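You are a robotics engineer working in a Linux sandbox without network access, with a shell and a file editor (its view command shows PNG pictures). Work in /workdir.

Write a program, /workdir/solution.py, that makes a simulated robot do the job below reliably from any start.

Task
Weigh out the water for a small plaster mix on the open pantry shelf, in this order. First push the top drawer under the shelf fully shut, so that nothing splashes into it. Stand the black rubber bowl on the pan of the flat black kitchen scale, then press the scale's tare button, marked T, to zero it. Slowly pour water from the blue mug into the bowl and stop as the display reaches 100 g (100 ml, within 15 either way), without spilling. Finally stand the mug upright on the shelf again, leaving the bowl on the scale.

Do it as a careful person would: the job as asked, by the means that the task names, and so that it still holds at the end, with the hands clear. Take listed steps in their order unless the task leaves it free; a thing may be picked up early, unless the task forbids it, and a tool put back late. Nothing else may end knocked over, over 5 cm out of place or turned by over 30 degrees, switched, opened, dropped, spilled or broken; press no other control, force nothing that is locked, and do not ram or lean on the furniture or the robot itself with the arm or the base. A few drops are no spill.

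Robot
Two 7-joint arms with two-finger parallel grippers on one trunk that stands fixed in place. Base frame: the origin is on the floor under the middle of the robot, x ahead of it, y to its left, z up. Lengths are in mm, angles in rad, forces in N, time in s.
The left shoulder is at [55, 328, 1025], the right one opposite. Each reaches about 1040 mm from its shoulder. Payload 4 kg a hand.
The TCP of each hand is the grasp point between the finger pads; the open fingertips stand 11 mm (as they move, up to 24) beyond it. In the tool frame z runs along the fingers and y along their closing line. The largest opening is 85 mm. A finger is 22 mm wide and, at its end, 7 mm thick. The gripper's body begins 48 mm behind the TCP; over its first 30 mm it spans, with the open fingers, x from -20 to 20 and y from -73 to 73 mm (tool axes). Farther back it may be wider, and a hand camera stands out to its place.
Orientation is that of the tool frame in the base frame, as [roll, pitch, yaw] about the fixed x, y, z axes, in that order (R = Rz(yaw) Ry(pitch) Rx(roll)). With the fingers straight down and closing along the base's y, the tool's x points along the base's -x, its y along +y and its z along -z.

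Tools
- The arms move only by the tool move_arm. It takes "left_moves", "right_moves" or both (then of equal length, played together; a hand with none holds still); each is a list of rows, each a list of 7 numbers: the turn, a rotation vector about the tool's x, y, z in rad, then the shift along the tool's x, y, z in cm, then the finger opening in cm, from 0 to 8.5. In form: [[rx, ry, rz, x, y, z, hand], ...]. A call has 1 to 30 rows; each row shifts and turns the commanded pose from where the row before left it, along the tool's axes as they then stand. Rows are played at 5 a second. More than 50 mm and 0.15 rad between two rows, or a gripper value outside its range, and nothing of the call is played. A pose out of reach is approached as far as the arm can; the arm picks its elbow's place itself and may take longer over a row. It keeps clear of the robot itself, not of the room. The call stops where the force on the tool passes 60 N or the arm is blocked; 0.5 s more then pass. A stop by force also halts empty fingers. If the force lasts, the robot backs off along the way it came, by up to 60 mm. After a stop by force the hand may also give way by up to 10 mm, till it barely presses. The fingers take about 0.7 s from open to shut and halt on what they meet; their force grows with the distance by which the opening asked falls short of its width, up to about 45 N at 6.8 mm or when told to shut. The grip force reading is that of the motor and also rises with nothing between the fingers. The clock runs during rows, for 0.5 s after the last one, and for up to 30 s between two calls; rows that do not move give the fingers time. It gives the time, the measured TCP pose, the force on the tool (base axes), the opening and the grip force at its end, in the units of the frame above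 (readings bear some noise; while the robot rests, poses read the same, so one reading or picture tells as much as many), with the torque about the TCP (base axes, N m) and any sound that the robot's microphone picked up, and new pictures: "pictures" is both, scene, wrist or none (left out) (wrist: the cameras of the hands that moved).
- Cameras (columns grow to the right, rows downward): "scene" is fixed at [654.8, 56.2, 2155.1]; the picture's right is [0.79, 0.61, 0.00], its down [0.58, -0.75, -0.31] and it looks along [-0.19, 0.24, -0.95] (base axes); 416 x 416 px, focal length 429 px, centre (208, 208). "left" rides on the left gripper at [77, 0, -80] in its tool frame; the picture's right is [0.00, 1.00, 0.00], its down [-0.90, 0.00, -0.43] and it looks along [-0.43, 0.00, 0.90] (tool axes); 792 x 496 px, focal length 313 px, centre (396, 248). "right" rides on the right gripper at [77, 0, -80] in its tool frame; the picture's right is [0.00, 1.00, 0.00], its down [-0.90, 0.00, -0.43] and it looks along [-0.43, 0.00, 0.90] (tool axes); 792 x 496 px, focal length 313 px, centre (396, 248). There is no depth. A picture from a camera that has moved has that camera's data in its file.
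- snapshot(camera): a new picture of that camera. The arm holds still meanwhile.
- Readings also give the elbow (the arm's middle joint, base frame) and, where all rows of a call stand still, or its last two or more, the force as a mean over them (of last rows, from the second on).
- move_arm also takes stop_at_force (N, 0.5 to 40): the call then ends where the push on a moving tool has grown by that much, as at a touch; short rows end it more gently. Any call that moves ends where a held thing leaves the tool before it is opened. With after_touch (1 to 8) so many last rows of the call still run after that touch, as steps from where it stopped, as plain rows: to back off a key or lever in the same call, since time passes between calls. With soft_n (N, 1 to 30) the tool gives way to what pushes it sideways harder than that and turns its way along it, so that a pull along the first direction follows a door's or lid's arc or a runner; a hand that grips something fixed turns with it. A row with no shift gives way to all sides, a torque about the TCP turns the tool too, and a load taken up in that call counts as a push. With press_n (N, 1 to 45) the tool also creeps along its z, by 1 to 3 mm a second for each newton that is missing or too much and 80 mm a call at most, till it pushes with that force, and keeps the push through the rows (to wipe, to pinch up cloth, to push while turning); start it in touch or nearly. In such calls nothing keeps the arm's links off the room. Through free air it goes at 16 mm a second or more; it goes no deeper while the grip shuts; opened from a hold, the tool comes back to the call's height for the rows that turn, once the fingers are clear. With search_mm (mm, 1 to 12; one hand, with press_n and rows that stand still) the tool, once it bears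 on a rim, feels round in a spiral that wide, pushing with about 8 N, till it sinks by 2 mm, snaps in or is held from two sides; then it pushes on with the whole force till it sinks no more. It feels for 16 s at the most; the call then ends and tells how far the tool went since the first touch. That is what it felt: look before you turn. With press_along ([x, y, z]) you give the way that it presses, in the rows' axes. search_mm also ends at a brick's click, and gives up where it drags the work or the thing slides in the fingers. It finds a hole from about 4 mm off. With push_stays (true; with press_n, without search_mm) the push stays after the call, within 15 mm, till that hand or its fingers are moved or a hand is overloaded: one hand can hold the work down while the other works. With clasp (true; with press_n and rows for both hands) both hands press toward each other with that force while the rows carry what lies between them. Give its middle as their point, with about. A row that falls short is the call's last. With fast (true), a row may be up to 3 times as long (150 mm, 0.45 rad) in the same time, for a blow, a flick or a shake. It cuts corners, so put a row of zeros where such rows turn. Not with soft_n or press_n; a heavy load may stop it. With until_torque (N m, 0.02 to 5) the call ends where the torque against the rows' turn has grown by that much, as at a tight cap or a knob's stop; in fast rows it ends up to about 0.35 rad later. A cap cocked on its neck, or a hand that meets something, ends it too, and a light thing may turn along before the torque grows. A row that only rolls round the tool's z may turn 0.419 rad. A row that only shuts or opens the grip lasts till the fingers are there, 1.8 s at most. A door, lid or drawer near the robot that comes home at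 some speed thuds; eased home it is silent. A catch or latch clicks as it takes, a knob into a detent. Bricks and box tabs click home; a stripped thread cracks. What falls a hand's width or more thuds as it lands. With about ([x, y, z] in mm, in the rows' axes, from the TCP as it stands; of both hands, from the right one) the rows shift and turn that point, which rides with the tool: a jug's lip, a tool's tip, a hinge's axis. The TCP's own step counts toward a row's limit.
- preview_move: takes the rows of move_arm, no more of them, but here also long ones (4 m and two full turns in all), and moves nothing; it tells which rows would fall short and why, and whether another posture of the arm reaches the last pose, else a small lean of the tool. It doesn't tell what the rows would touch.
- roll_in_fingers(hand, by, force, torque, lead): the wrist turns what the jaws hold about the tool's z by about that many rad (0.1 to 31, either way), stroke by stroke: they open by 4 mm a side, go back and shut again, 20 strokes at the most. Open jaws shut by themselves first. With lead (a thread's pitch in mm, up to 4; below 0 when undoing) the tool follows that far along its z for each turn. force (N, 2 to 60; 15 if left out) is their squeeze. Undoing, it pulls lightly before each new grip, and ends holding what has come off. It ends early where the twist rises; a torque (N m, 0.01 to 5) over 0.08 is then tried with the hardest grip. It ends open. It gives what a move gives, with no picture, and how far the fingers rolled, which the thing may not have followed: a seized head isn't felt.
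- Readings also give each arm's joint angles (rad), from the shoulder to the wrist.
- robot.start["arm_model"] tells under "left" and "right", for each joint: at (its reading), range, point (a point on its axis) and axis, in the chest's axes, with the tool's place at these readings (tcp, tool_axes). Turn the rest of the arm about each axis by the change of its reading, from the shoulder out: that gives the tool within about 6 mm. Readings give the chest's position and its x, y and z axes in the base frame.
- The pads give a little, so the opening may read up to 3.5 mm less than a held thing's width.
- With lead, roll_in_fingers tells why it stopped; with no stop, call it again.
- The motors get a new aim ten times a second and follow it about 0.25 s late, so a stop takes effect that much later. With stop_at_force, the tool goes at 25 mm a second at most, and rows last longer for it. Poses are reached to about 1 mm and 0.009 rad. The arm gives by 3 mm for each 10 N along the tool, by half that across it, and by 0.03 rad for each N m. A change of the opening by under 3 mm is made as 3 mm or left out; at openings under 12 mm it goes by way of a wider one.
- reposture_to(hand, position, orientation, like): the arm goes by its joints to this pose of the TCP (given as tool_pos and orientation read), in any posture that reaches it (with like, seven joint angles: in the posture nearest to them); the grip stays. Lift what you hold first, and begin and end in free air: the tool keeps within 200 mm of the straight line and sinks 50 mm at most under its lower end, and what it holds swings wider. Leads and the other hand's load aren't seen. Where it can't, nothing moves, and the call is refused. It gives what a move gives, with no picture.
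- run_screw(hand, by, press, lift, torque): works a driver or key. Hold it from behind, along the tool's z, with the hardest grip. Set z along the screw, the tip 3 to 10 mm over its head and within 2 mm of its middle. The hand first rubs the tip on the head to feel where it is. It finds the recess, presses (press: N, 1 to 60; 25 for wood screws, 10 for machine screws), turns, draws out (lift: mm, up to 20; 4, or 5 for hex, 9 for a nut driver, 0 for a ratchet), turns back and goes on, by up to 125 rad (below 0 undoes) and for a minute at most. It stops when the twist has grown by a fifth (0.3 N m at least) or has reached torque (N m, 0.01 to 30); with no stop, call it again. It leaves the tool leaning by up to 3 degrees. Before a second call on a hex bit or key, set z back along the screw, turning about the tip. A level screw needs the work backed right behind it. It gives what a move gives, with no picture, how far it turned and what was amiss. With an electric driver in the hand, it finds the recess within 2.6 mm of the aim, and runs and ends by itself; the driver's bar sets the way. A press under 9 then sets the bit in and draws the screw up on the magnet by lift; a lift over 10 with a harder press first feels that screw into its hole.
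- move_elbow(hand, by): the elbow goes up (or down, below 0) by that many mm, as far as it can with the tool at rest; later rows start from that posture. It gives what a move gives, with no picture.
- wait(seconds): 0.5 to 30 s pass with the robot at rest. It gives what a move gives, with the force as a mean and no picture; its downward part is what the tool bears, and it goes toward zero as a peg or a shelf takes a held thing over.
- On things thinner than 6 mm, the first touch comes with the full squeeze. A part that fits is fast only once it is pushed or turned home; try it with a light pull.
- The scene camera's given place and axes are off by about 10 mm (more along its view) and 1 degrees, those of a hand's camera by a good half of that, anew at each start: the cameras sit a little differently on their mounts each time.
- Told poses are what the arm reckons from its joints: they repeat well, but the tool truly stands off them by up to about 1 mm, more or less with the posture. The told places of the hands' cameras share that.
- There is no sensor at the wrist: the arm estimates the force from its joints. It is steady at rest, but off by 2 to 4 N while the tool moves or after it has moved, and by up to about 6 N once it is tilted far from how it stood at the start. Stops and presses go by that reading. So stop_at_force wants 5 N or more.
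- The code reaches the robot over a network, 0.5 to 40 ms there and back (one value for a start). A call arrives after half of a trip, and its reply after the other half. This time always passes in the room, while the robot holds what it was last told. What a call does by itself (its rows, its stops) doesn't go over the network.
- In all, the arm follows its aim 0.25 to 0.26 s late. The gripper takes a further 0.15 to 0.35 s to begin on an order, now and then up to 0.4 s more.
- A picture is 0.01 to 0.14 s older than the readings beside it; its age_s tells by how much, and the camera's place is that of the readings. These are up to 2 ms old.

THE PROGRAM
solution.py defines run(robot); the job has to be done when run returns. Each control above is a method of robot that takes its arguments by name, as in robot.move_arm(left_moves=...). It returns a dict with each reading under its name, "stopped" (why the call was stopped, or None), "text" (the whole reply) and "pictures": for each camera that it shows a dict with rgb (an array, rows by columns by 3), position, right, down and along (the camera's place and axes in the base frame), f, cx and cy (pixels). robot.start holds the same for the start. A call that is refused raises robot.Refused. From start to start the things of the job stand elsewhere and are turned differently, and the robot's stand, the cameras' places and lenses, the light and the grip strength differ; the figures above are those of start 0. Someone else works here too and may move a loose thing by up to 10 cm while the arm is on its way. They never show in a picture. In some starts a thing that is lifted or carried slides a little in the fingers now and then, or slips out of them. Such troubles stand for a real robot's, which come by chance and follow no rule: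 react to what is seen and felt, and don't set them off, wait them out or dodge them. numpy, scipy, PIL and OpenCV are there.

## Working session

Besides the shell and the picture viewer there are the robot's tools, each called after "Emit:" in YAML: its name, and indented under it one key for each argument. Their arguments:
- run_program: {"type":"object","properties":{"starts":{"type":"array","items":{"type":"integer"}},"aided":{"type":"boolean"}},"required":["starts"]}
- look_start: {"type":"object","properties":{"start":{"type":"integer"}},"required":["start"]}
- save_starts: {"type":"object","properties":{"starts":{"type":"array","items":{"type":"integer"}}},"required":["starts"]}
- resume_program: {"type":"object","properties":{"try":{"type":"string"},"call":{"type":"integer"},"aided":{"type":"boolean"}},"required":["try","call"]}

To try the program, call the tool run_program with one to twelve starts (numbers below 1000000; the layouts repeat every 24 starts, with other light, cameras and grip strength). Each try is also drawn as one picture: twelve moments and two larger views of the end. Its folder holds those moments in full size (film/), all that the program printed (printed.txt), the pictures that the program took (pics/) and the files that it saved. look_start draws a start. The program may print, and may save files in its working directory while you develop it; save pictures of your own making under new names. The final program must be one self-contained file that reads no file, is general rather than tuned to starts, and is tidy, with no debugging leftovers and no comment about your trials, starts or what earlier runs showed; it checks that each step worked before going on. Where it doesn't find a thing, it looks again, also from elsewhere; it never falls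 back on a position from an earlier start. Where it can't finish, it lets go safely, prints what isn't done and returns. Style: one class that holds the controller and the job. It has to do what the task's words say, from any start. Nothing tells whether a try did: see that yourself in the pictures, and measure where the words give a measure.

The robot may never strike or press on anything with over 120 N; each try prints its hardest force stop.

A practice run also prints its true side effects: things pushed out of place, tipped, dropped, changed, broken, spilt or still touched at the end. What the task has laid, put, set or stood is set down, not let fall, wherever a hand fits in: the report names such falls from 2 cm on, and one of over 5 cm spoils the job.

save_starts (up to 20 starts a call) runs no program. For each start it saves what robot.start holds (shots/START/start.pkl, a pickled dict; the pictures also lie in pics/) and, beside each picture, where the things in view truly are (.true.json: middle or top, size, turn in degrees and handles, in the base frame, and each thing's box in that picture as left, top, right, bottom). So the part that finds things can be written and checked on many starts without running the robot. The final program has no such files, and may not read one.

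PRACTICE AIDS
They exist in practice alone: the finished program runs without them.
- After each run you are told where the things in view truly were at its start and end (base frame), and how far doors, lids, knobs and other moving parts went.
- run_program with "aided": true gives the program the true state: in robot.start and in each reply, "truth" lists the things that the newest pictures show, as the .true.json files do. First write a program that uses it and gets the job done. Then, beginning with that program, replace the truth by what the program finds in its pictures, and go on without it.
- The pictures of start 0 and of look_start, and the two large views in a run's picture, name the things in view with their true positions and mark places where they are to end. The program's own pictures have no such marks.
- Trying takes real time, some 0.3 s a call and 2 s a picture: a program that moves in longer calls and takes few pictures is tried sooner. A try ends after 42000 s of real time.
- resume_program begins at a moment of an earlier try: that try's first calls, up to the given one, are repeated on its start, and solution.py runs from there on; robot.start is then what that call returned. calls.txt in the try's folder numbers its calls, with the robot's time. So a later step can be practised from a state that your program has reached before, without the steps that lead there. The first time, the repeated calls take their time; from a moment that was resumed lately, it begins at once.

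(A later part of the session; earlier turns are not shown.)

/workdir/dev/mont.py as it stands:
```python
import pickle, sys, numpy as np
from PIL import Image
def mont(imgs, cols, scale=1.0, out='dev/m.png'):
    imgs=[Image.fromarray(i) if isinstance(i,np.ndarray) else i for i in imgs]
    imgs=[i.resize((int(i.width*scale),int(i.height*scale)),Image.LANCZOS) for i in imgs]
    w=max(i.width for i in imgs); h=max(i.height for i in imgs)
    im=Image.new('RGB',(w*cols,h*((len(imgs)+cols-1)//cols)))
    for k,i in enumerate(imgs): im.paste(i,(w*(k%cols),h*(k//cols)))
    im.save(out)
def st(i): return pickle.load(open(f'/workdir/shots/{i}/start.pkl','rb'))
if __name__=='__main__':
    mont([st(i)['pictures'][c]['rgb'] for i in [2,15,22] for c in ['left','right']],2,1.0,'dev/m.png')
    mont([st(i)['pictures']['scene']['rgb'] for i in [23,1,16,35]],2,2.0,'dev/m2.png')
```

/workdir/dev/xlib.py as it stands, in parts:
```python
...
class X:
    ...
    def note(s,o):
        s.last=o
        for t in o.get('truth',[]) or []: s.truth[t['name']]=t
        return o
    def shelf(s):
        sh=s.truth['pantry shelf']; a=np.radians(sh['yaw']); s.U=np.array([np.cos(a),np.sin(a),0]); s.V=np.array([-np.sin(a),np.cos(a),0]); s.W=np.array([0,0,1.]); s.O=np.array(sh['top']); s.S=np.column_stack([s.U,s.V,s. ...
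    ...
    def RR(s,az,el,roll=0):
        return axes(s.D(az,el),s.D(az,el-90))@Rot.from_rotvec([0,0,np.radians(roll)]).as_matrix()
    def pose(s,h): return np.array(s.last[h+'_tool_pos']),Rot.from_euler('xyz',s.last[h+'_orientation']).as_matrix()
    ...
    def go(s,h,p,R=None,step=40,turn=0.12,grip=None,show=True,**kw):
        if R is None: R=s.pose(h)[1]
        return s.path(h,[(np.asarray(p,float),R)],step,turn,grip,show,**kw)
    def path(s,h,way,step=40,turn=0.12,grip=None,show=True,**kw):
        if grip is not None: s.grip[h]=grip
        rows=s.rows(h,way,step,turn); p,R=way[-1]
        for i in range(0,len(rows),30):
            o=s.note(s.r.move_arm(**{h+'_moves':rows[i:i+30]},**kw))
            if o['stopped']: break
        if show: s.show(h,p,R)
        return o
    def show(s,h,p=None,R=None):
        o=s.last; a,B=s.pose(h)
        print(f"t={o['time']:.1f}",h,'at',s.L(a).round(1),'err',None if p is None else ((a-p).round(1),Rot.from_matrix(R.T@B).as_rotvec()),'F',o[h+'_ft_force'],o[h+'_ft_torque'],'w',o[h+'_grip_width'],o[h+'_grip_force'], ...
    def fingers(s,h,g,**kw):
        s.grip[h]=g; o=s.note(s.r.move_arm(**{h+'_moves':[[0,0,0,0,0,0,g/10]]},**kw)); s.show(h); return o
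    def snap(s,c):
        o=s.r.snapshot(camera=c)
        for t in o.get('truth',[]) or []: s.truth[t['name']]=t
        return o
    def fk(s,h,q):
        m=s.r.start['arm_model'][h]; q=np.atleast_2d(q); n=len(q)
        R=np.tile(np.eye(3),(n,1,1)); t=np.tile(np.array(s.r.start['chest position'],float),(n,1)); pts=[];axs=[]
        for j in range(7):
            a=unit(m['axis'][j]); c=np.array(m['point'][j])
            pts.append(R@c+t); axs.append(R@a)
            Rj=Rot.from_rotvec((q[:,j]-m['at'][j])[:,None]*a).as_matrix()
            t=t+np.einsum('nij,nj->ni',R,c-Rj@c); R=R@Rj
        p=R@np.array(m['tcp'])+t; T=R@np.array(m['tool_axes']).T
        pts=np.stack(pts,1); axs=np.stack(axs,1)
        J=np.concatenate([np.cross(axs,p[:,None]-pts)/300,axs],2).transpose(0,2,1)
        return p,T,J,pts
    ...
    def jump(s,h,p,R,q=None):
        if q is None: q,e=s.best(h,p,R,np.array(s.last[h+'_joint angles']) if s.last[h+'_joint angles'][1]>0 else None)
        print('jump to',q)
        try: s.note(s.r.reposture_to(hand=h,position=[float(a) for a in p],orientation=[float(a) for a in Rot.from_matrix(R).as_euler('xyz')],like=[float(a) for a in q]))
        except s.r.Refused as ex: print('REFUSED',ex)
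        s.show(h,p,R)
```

View /workdir/dev/m2.png

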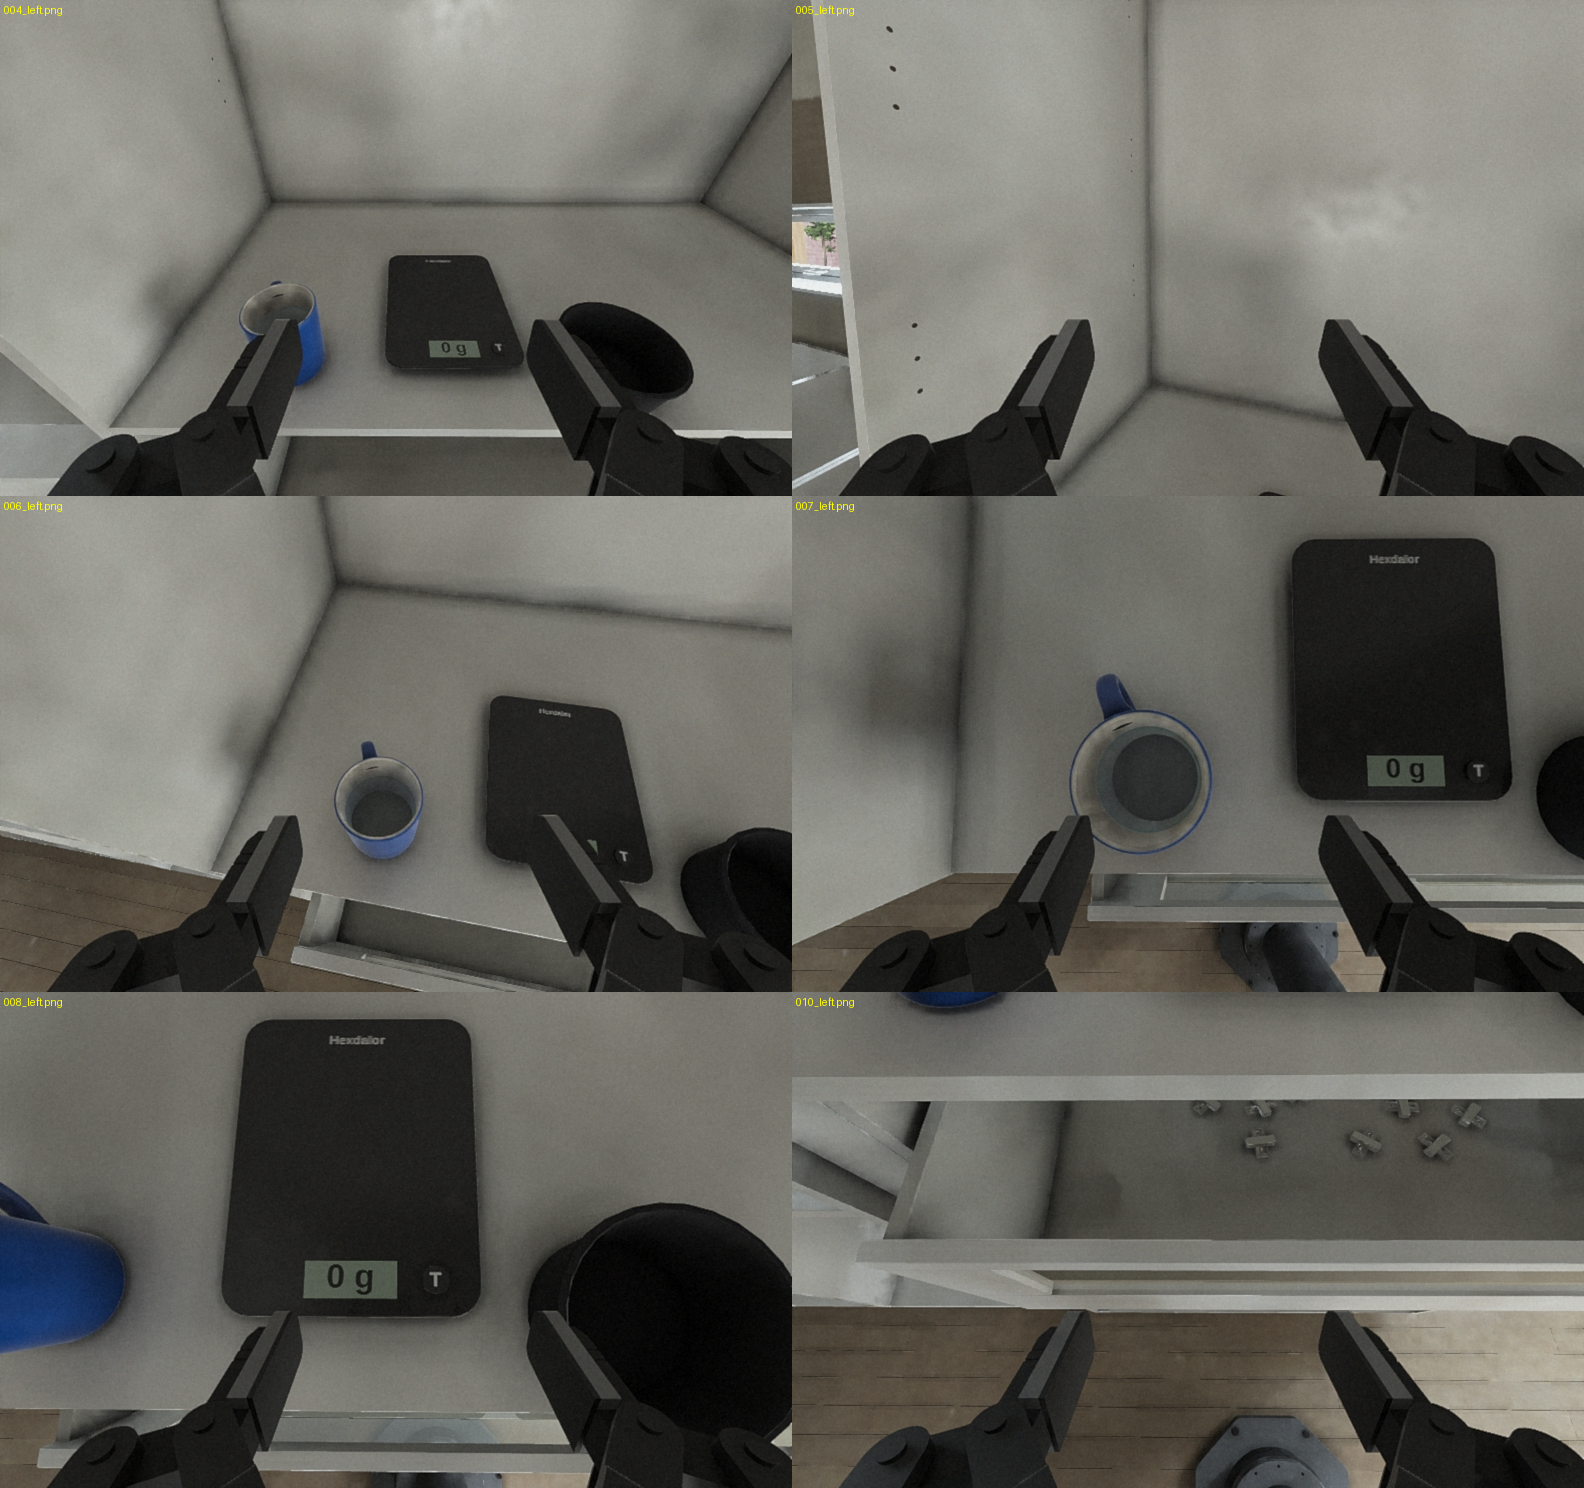

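View /workdir/dev/m.png

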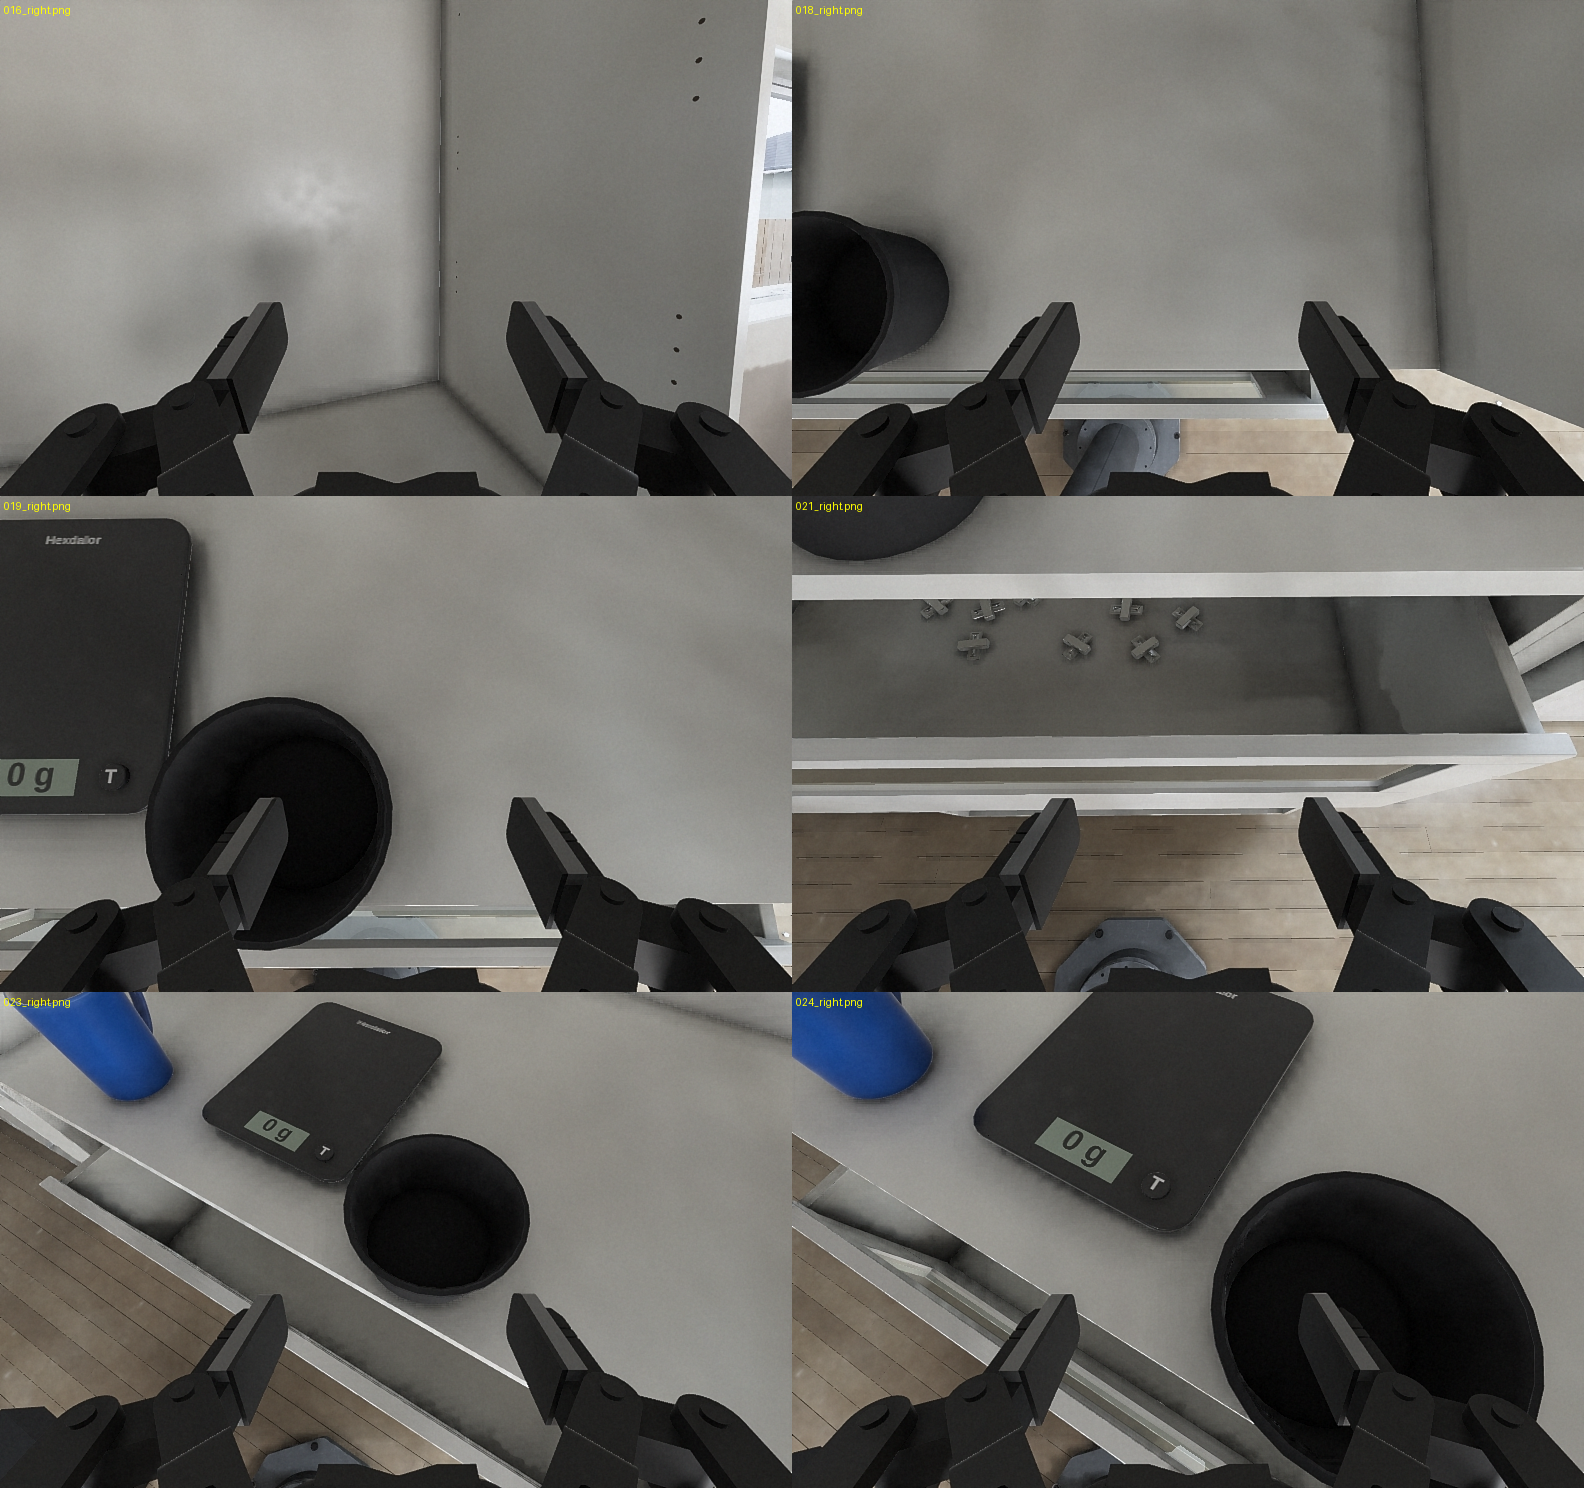

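```bash
cd /workdir; cat > dev/vis.py <<'E'
import numpy as np, cv2, json, glob
from PIL import Image
from scipy.spatial.transform import Rotation as Rot
from scipy.optimize import least_squares
np.set_printoptions(precision=2, suppress=True, linewidth=200)
def load(f):
    j=json.load(open(f[:-4]+'.json')); j['rgb']=np.array(Image.open(f).convert('RGB')); j['name']=f.split('/')[-1]; return j
def cam(p,m=np.zeros(6)):
    R=np.column_stack([p['right'],p['down'],p['along']]); u,_,vt=np.linalg.svd(R); R=u@vt
    return np.array(p['position'])+R@m[:3], R@Rot.from_rotvec(m[3:]).as_matrix()
def proj(p,P,m=np.zeros(6)):
    c,R=cam(p,m); Q=(np.asarray(P,float)-c)@R; return Q[...,:2]/Q[...,2:]*p['f']+[p['cx']-.5,p['cy']-.5]
def ray(p,uv,m=np.zeros(6)):
    c,R=cam(p,m); uv=np.asarray(uv,float); d=np.concatenate([(uv-[p['cx']-.5,p['cy']-.5])/p['f'],np.ones(uv.shape[:-1]+(1,))],-1)@R.T; return c,d
def onz(p,uv,z,m=np.zeros(6)):
    c,d=ray(p,uv,m); return c+d*((z-c[2])/d[...,2:])
def rect(p,O,U,V,ur,vr,res,m=np.zeros(6)):
    u=np.arange(ur[0],ur[1],res); v=np.arange(vr[1],vr[0],-res)
    P=O+u[None,:,None]*U+v[:,None,None]*V; uv=proj(p,P,m).astype(np.float32)
    return cv2.remap(p['rgb'],uv[...,0],uv[...,1],cv2.INTER_CUBIC)
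def edges(p,img,P,T,L,m,pol=1):
    a=proj(p,P,m); t=proj(p,P+T*0.1,m)-a; t/=np.linalg.norm(t,axis=1,keepdims=True); n=np.stack([-t[:,1],t[:,0]],1)
    s=np.arange(-L,L+.01,.5); uv=(a[:,None,None]+n[:,None,None]*s[None,:,None,None]+t[:,None,None]*np.array([-1,0,1.])[None,None,:,None]).astype(np.float32)
    v=cv2.remap(img,uv[...,0].reshape(len(P),-1),uv[...,1].reshape(len(P),-1),cv2.INTER_LINEAR,borderMode=cv2.BORDER_CONSTANT,borderValue=np.nan).reshape(len(P),len(s),3).mean(2)
    g=np.nan_to_num((v[:,2:]-v[:,:-2])); g=np.abs(g) if pol==0 else g*pol
    k=np.clip(g.argmax(1),1,g.shape[1]-2); i=np.arange(len(P)); y0,y1,y2=g[i,k-1],g[i,k],g[i,k+1]
    d=np.clip((y0-y2)/(2*(y0-2*y1+y2)-1e-9),-1,1)
    return a+n*(s[k+1]+d*.5)[:,None],n,y1
E
cat > dev/g1.py <<'E'
import sys; sys.path.insert(0,'dev')
from vis import *
from mont import mont
d='runs/005_start2/pics/'
U=np.array([0,-1.,0]);V=np.array([1.,0,0]);W=np.array([0,0,1.]); S=np.array([710,166,1052.]); O=np.array([796,29,1034.])
def corners(p):
    g=cv2.GaussianBlur(p['rgb'].astype(np.float32).mean(2),(0,0),.6)
    c=proj(p,S+U*0+V*-86); 
    b=(g>68).astype(np.uint8); b=cv2.morphologyEx(b,cv2.MORPH_CLOSE,np.ones((3,3)))
    n,l,st,ce=cv2.connectedComponentsWithStats(b)
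    k=min([k for k in range(1,n) if 300<st[k,4]<9000],key=lambda k:np.linalg.norm(ce[k]-c))
    pts=np.argwhere(l==k)[:,::-1]; Q=(onz(p,pts,1052)-S)@np.column_stack([U,V]); r=cv2.minAreaRect(Q.astype(np.float32)); print(p['name'],np.array(r[0]),np.array(r[1]),r[2])
    return np.array(r[0])
def box(c,w,h,n=8):
    t=np.linspace(-.8,.8,n); P=[];T=[]
    for a,b in [((1,0),(0,1)),((0,1),(-1,0)),((-1,0),(0,-1)),((0,-1),(1,0))]:
        a=np.array(a);b=np.array(b); P.append(c+(a+t[:,None]*b)*[w/2,h/2]); T.append(np.tile(b,(n,1)))
    return np.concatenate(P),np.concatenate(T)
B=np.array([U,V])
res={}
for h,fs in (('left',['004','007','008']),('right',['023','024','015'])):
    ps=[load(d+f'{f}_{h}.png') for f in fs]
    ms=[]
    for p in ps:
        try: c=corners(p)
        except Exception as e: print(e); continue
        g=cv2.GaussianBlur(p['rgb'].astype(np.float32).mean(2),(0,0),.6)
        P,T=box(c,60,24); e,n,w=edges(p,g,S+P@B,T@B,4,np.zeros(6),-1); ms.append((p,e,n,w))
    print([np.median(m[3]) for m in ms])
mont([rect(load(d+f),S,U,V,(-120,120),(-140,140),.4) for f in ['008_left.png','007_left.png','024_right.png']],3)
E
python3 dev/g1.py
```

```text
004_left.png [  8.73 -89.81] [59.3  21.69] 0.023903632536530495
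007_left.png [  7.38 -88.94] [59.83 22.89] 0.06966251134872437
008_left.png [  7.53 -88.5 ] [59.26 22.97] 0.22663164138793945
[np.float32(25.77856), np.float32(25.242064), np.float32(28.956785)]
023_right.png [  3.79 -85.34] [58.15 24.27] 0.4780460000038147
024_right.png [  2.78 -85.09] [58.57 23.57] 0.3412593603134155
015_right.png [  5.44 -84.25] [22.   58.94] 89.87200164794922
[np.float32(36.876534), np.float32(37.104385), np.float32(31.372982)]
```

View /workdir/dev/m.png

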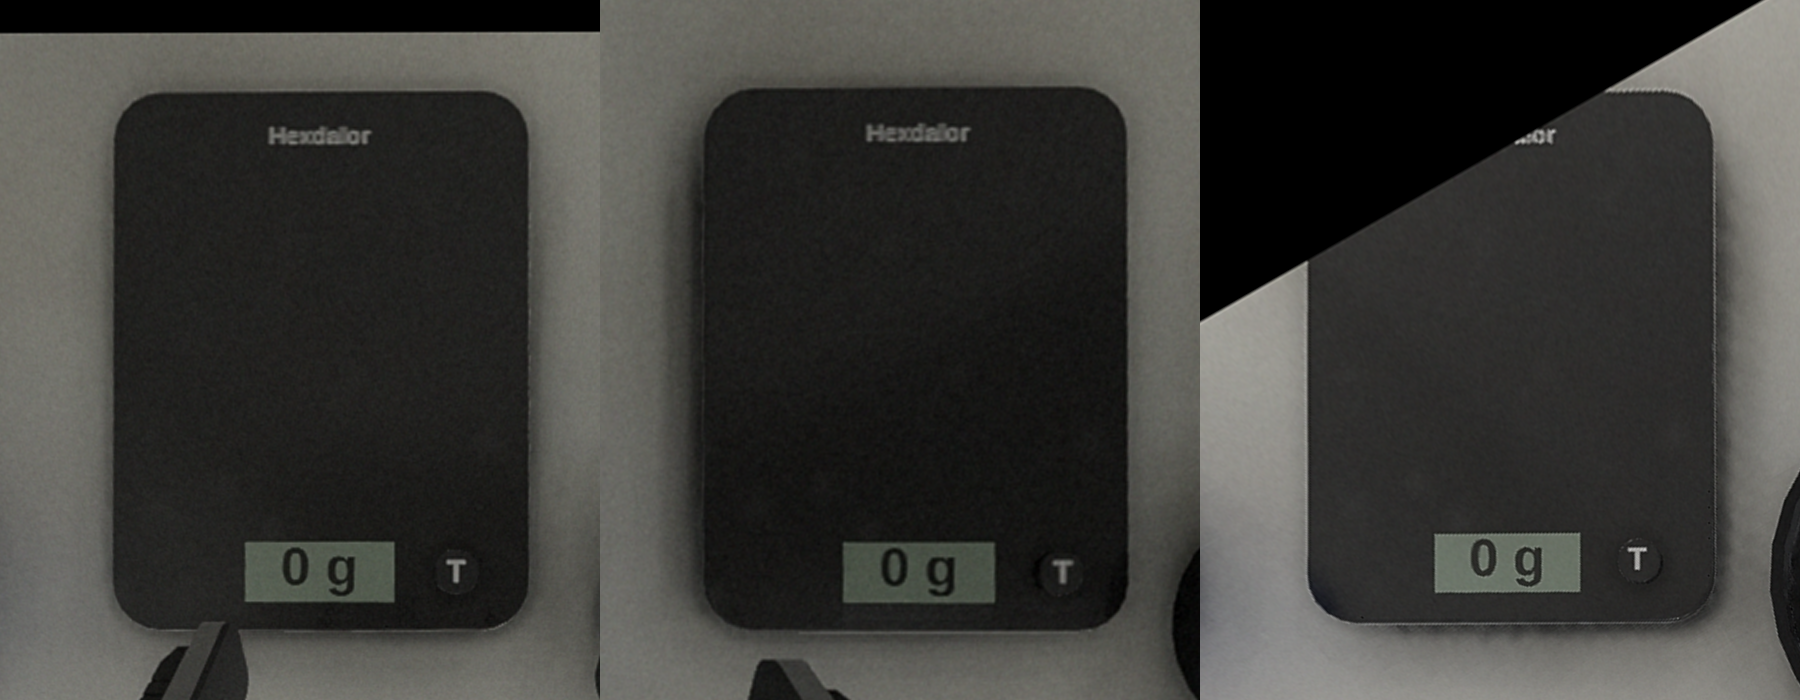

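```bash
cd /workdir; cat > dev/g2.py <<'E'
import sys; sys.path.insert(0,'dev')
from vis import *
from mont import mont
import pickle
d='runs/005_start2/pics/'
U=np.array([0,-1.,0]);V=np.array([1.,0,0]);W=np.array([0,0,1.]); S=np.array([710,166,1052.]); O=np.array([796,29,1034.])
def box(c,w,h,n=8,f=.75):
    t=np.linspace(-f,f,n); P=[];T=[]
    for a,b in [((1,0),(0,1)),((0,1),(-1,0)),((-1,0),(0,-1)),((0,-1),(1,0))]:
        a=np.array(a);b=np.array(b); P.append(c+(a+t[:,None]*b)*[w/2,h/2]); T.append(np.tile(b,(n,1)))
    return np.concatenate(P),np.concatenate(T)
B=np.array([U,V]); M={}
for h,fs,m0 in (('left',['004','006','007','008'],[-7.5,-2,0,0,0,0]),('right',['023','024','015','019'],[-4,1,0,0,0,0])):
    ps=[load(d+f'{f}_{h}.png') for f in fs]
    for p in ps: p['g']=cv2.GaussianBlur(p['rgb'].astype(np.float32).mean(2),(0,0),.6)
    x=np.array([*m0,166,216,60,24,0]);x[:2]*=-1
    def model(x):
        P,T=box(np.array([0,-86]),x[8],x[9]); P2,T2=box(np.array([0,0]),x[6],x[7],12)
        return np.concatenate([S+P@B+[0,0,x[10]],S+P2@B]),np.concatenate([-T,T2])@B
    x[:2]=[-m0[0]*-1*-1,0]
    x[0]=m0[0]
    for L in (8,5,3,2):
        P,T=model(x); obs=[edges(p,p['g'],P,T,L,x[:6],1) for p in ps]
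        def f(x):
            P,T=model(x); return np.concatenate([(((proj(p,P,x[:6])-e)*n).sum(1))[w>10] for p,(e,n,w) in zip(ps,obs)])
        r=least_squares(f,x,loss='cauchy',f_scale=.5,x_scale=[1,1,1,.01,.01,.01,1,1,1,1,1]); x=r.x
        print(h,x[:3],np.degrees(x[3:6]),x[6:],np.median(np.abs(r.fun)),len(r.fun))
    M[h]=x[:6]
pickle.dump(M,open('dev/m5.pkl','wb'))
ims=[rect(load(d+f),O,U,V,(-560,560),(-340,340),1.4,M[f[4:-4]]) for f in ['004_left.png','007_left.png','006_left.png','015_right.png','018_right.png','017_right.png']]
for im in ims:
    for u in (-500,500): cv2.line(im,(int((u+560)/1.4),0),(int((u+560)/1.4),30),(255,0,0))
    for v in (-260,260): cv2.line(im,(0,int((340-v)/1.4)),(100,int((340-v)/1.4)),(255,0,0))
mont(ims,2)
E
python3 dev/g2.py
```

```text
left [-5.55 -1.55 -2.22] [ 0.35 -0.5   0.11] [168.76 218.96  60.41  24.2    0.48] 0.19558579190114223 266
left [-5.63 -1.56 -2.18] [ 0.35 -0.49  0.11] [168.76 219.03  60.45  24.21   0.43] 0.16764548556939507 258
left [-5.63 -1.58 -2.15] [ 0.34 -0.49  0.11] [168.73 218.91  60.46  24.22   0.4 ] 0.15004271938262112 257
left [-5.6  -1.59 -2.19] [ 0.35 -0.49  0.1 ] [168.76 219.02  60.46  24.22   0.43] 0.161686637015997 256
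right [-1.23  1.98 -6.09] [ 0.28 -0.09  0.21] [169.07 220.41  60.08  24.21   1.48] 0.15025563352416388 234
right [-1.28  2.16 -6.23] [ 0.3  -0.08  0.22] [169.24 220.63  60.07  24.29   1.5 ] 0.13583602672835085 243
right [-1.31  2.05 -6.16] [ 0.28 -0.08  0.22] [169.12 220.56  60.06  24.25   1.51] 0.11948952378205602 232
right [-1.23  2.19 -6.14] [ 0.31 -0.09  0.21] [169.17 220.66  60.09  24.23   1.45] 0.12863132302714744 230
```

View /workdir/dev/m.png

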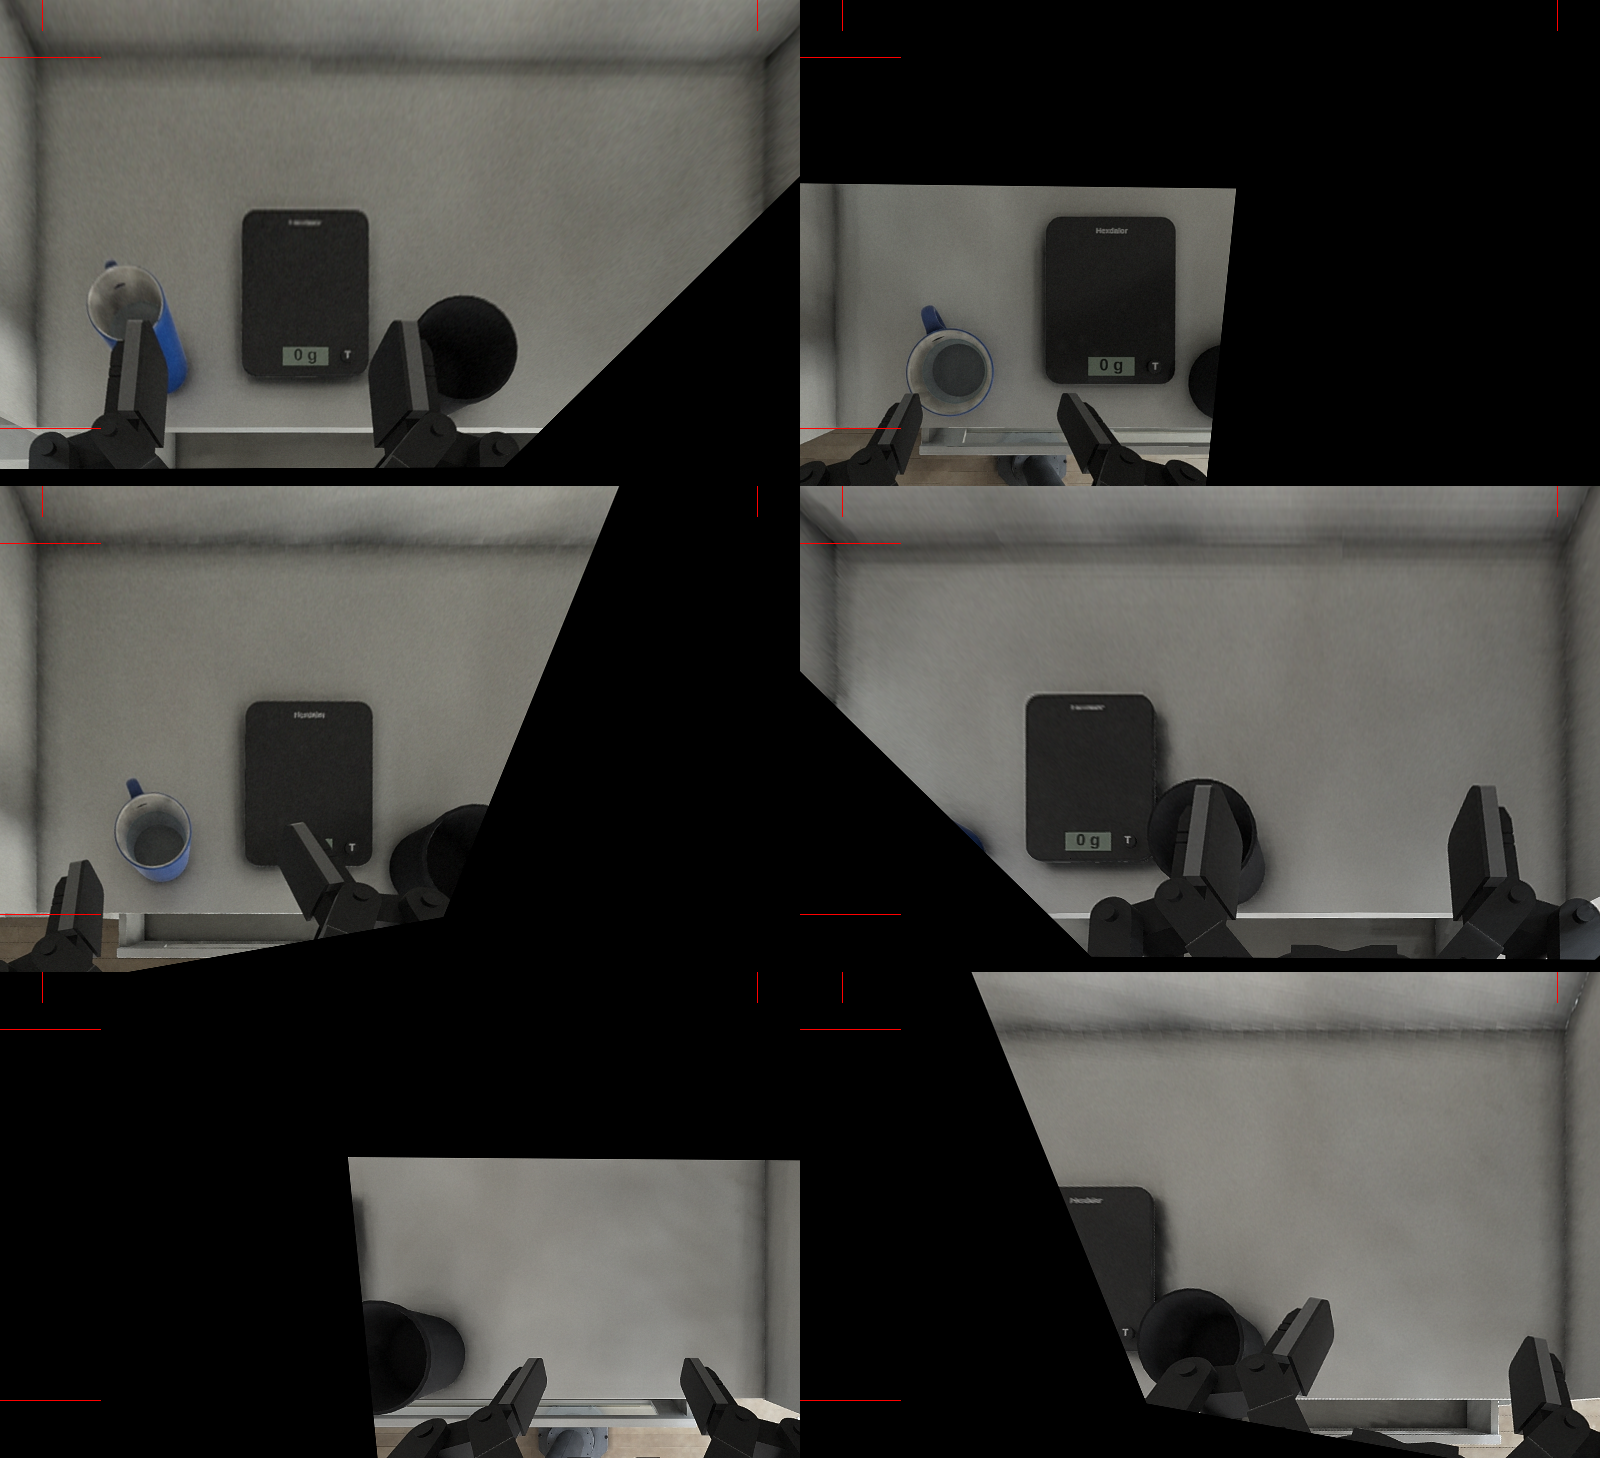

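```bash
cd /workdir; cat > dev/g3.py <<'E'
import sys; sys.path.insert(0,'dev')
from vis import *
from mont import mont
import pickle
M=pickle.load(open('dev/m5.pkl','rb'))
d='runs/005_start2/pics/'
U=np.array([0,-1.,0]);V=np.array([1.,0,0]);W=np.array([0,0,1.]); S=np.array([710,166,1052.]); O=np.array([796,29,1034.])
B=np.array([U,V,W])
def L(f): p=load(d+f+'.png'); p['m']=M[f[4:]]; return p
def line(f,uv):
    p=L(f); c,r=ray(p,uv,p['m']); return (c-O)@B.T,r@B.T
def meet(*ls):
    A=np.array([[-r[2],r[1]] for c,r in ls]); b=np.array([-r[2]*c[1]+r[1]*c[2] for c,r in ls]); return np.linalg.lstsq(A,b,rcond=None)[0]
for f,col,rr in [('010_left',400,(60,340)),('021_right',400,(60,340)),('007_left',400,(360,440)),('018_right',400,(355,430)),('008_left',400,(400,490))]:
    g=L(f)['rgb'][:,col-20:col+20].mean((1,2)); dg=np.convolve(g,[1,0,-1],'same')
    print(f,[(i,int(dg[i])) for i in range(*rr) if abs(dg[i])>7 and abs(dg[i])>=abs(dg[i-1]) and abs(dg[i])>abs(dg[i+1])])
print('front top outer',meet(line('010_left',[400,269]),line('007_left',[400,425]),line('018_right',[400,418]),line('021_right',[400,258])))
print('front top inner',meet(line('010_left',[400,247]),line('007_left',[400,411]),line('018_right',[400,405]),line('021_right',[400,238])))
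for f,uv in [('010_left',[400,83]),('010_left',[400,107]),('021_right',[400,77]),('021_right',[400,102])]:
    c,r=line(f,uv); print(c+r*(-259-c[1])/r[1])
for f,uv in [('010_left',[66,268]),('021_right',[785,258]),('021_right',[588,284]),('021_right',[588,296]),('021_right',[588,311]),('010_left',[215,284]),('010_left',[260,301])]:
    c,r=line(f,uv); print(f,c+r*(-322-c[1])/r[1])
# mug, bowl overlays
ims=[]
a=np.radians(23); C=np.array([635,371,1034.])-19*np.array([np.cos(a),np.sin(a),0]); Bo=np.array([601,-8,1034.])
t=np.linspace(0,2*np.pi,60); ring=np.stack([np.cos(t),np.sin(t),0*t],1)
for f,c,rs in [('007_left',C,[(39,95),(35,95),(33,52),(30,5)]),('006_left',C,[(39,95),(35,95),(36,5)]),('008_left',C,[(39,50),(36,5),(39,25)]),('024_right',C,[(39,50),(36,5),(39,25)]),('019_right',Bo,[(60,60),(56,60),(45,4)]),('018_right',Bo,[(60,60),(56,60),(50,0)]),('024_right',Bo,[(60,60),(56,60),(45,4)]),('023_right',Bo,[(60,60),(56,60),(50,0)])]:
    p=L(f); im=cv2.resize((255*(p['rgb']/255.)**.6).astype(np.uint8),None,fx=3,fy=3,interpolation=cv2.INTER_CUBIC)
    for r,z in rs:
        for q in proj(p,c+ring*r+[0,0,z],p['m']): cv2.circle(im,tuple(((q+.5)*3).astype(int)),1,(255,0,0),-1)
    q=np.clip(proj(p,c+[0,0,50],p['m'])*3,400,[792*3-400,496*3-400]).astype(int); ims.append(im[q[1]-400:q[1]+400,q[0]-400:q[0]+400])
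mont(ims,4,.6)
E
python3 dev/g3.py
```

```text
010_left [(83, 24), (108, -74), (247, 53), (271, 31), (278, -71), (288, 29), (297, -9), (302, 56), (317, -44), (321, -62), (333, -12), (335, 17)]
021_right [(76, 62), (101, -146), (119, -8), (131, -7), (239, 67), (241, -7), (261, 73), (270, -128), (285, 46), (291, -24), (296, 94), (312, -100), (317, 74), (319, -119)]
007_left [(376, 39), (378, -47), (381, -10), (384, 15), (387, 24), (403, -8), (410, 31), (426, -61), (431, -14), (433, 9)]
018_right [(370, -122), (372, 66), (374, 14), (376, -30), (380, 13), (383, 46), (386, -8), (397, -91), (403, 108), (419, -23)]
008_left [(418, 31), (420, -50), (424, 24), (427, 24), (450, -32), (459, 44), (480, -120)]
front top outer [-328.13  -70.24]
front top inner [-314.43  -70.05]
[-205.66 -259.      0.88]
[-205.64 -259.    -13.9 ]
[ 203.07 -259.      1.81]
[ 203.32 -259.    -13.69]
010_left [-435.73 -322.    -92.11]
021_right [ 472.48 -322.    -91.74]
021_right [ 379.42 -322.   -168.67]
021_right [ 414.01 -322.   -228.01]
021_right [ 481.96 -322.   -344.6 ]
010_left [-359.11 -322.   -140.07]
010_left [-354.66 -322.   -218.67]
```

View /workdir/dev/m.png

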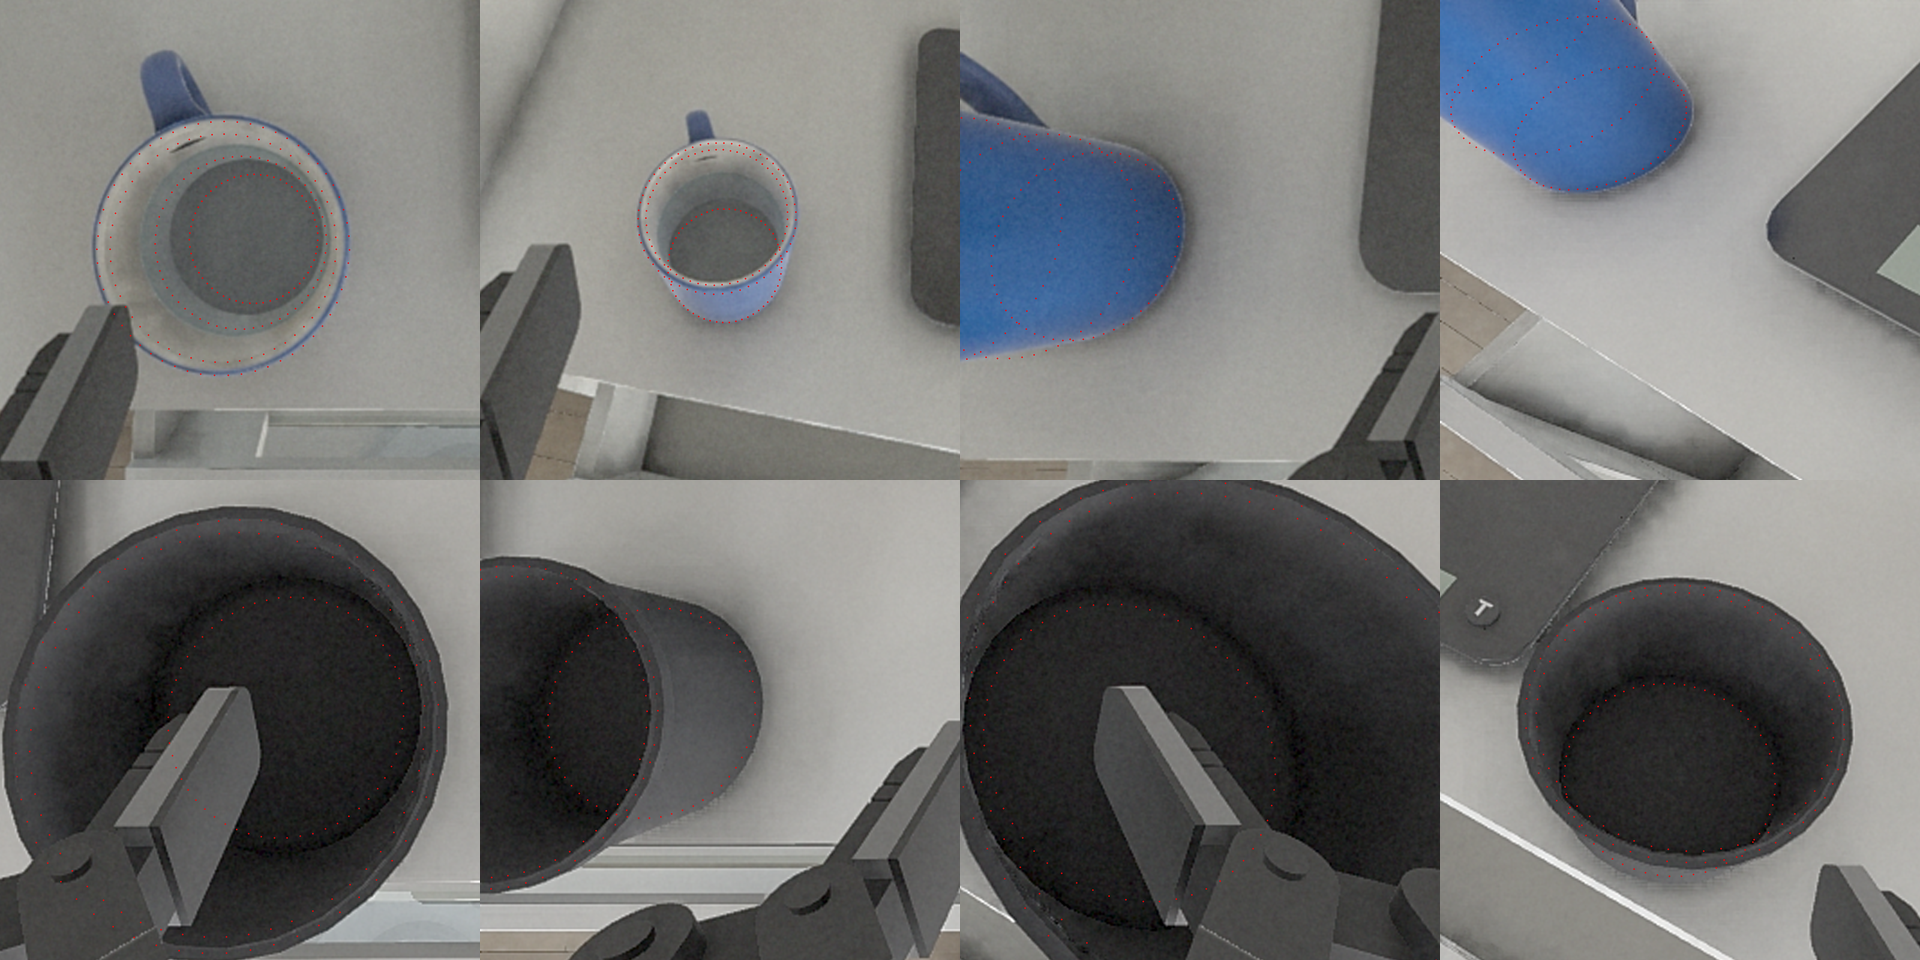

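```bash
cd /workdir; cat > dev/e4.py <<'E'
def run(robot):
    x=X(robot); x.shelf()
    x.jump('left',x.P(-150,-300,250),x.RR(0,20)); x.jump('right',x.P(200,-350,250),x.RR(-30,30))
    # side view and top view of the left hand
    x.go('right',x.P(150,-420,170),x.RR(-90,-25+0),pictures='both')
    x.fingers('left',0); x.snap('right')
    x.go('left',x.P(-150,-300,250),x.RR(0,20,90)); x.snap('right')
    x.fingers('left',85); x.snap('right')
    x.fingers('left',40); x.snap('right')
    x.go('left',x.P(-300,-350,200),x.RR(0,40))
    x.go('right',x.P(200,-400,100),x.RR(-20,20),grip=0)
    x.go('right',x.P(150,-390,-78),x.RR(-20,15),pictures='both')
    o=x.go('right',x.P(150,-300,-78),x.RR(-20,15),step=5,stop_at_force=6,pictures='both'); print(o['text'])
    for k in range(14):
        p,R=x.pose('right'); o=x.go('right',p+x.V*10,step=5,stop_at_force=40,pictures='wrist' if k%4==0 else 'none'); print(x.truth['top pantry drawer']['now'], [l for l in o['text'].split('\n') if 'sound' in l or 'hear' in l])
        if o['stopped']: break
    print(o['text']); x.snap('scene'); x.snap('right'); print(x.truth['top pantry drawer']['now'])
    x.go('right',x.P(150,-390,-78),pictures='wrist');  print(x.truth['top pantry drawer']['now'])
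    x.go('right',x.P(150,-390,150),x.RR(-20,40),grip=40,pictures='wrist')
    b=np.array(x.truth['rubber bowl']['centre']); b[2]=1034; print(x.L(b))
    R=x.RR(-25,55); g=b+R[:,1]*55.5+[0,0,45]
    x.go('right',g-R[:,2]*70,R,pictures='both')
    x.go('right',g,R,step=10,stop_at_force=10,pictures='both')
    x.fingers('right',0,pictures='wrist')
    x.go('right',g+[0,0,45],step=10,pictures='both'); print(x.truth['rubber bowl'])
    x.note(robot.wait(seconds=1)); x.show('right')
    pan=np.array(x.truth['kitchen scale pan']['top']); g2=g-b+pan
    x.go('right',g2+[0,0,25],step=20,pictures='both'); print(x.truth['rubber bowl'])
    o=x.go('right',g2-[0,0,10],step=3,stop_at_force=6,pictures='both'); print(x.truth['rubber bowl'],o['text'])
    x.fingers('right',40,pictures='wrist')
    x.go('right',g2-R[:,2]*80,R,pictures='both'); print(x.truth['rubber bowl'])
    t=np.array(x.truth['kitchen scale tare button']['handles'][0]); R=x.RR(-25,60)
    tip=R@np.array([-11,0,24.]); 
    x.go('right',t-tip+[0,0,120],R,grip=0,pictures='both')
    x.go('right',t-tip+[0,0,15],R,pictures='both')
    o=x.go('right',t-tip-[0,0,8],R,step=2,stop_at_force=10,pictures='both'); print(o['text'],x.truth['kitchen scale tare button'])
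    x.go('right',t-tip+[0,0,15],R,pictures='wrist')
    x.go('right',x.P(20,-260,80),x.RR(-40,35),grip=85,pictures='both')
E
cat dev/xlib.py dev/e4.py > solution.py
```

```text
(no output)
```

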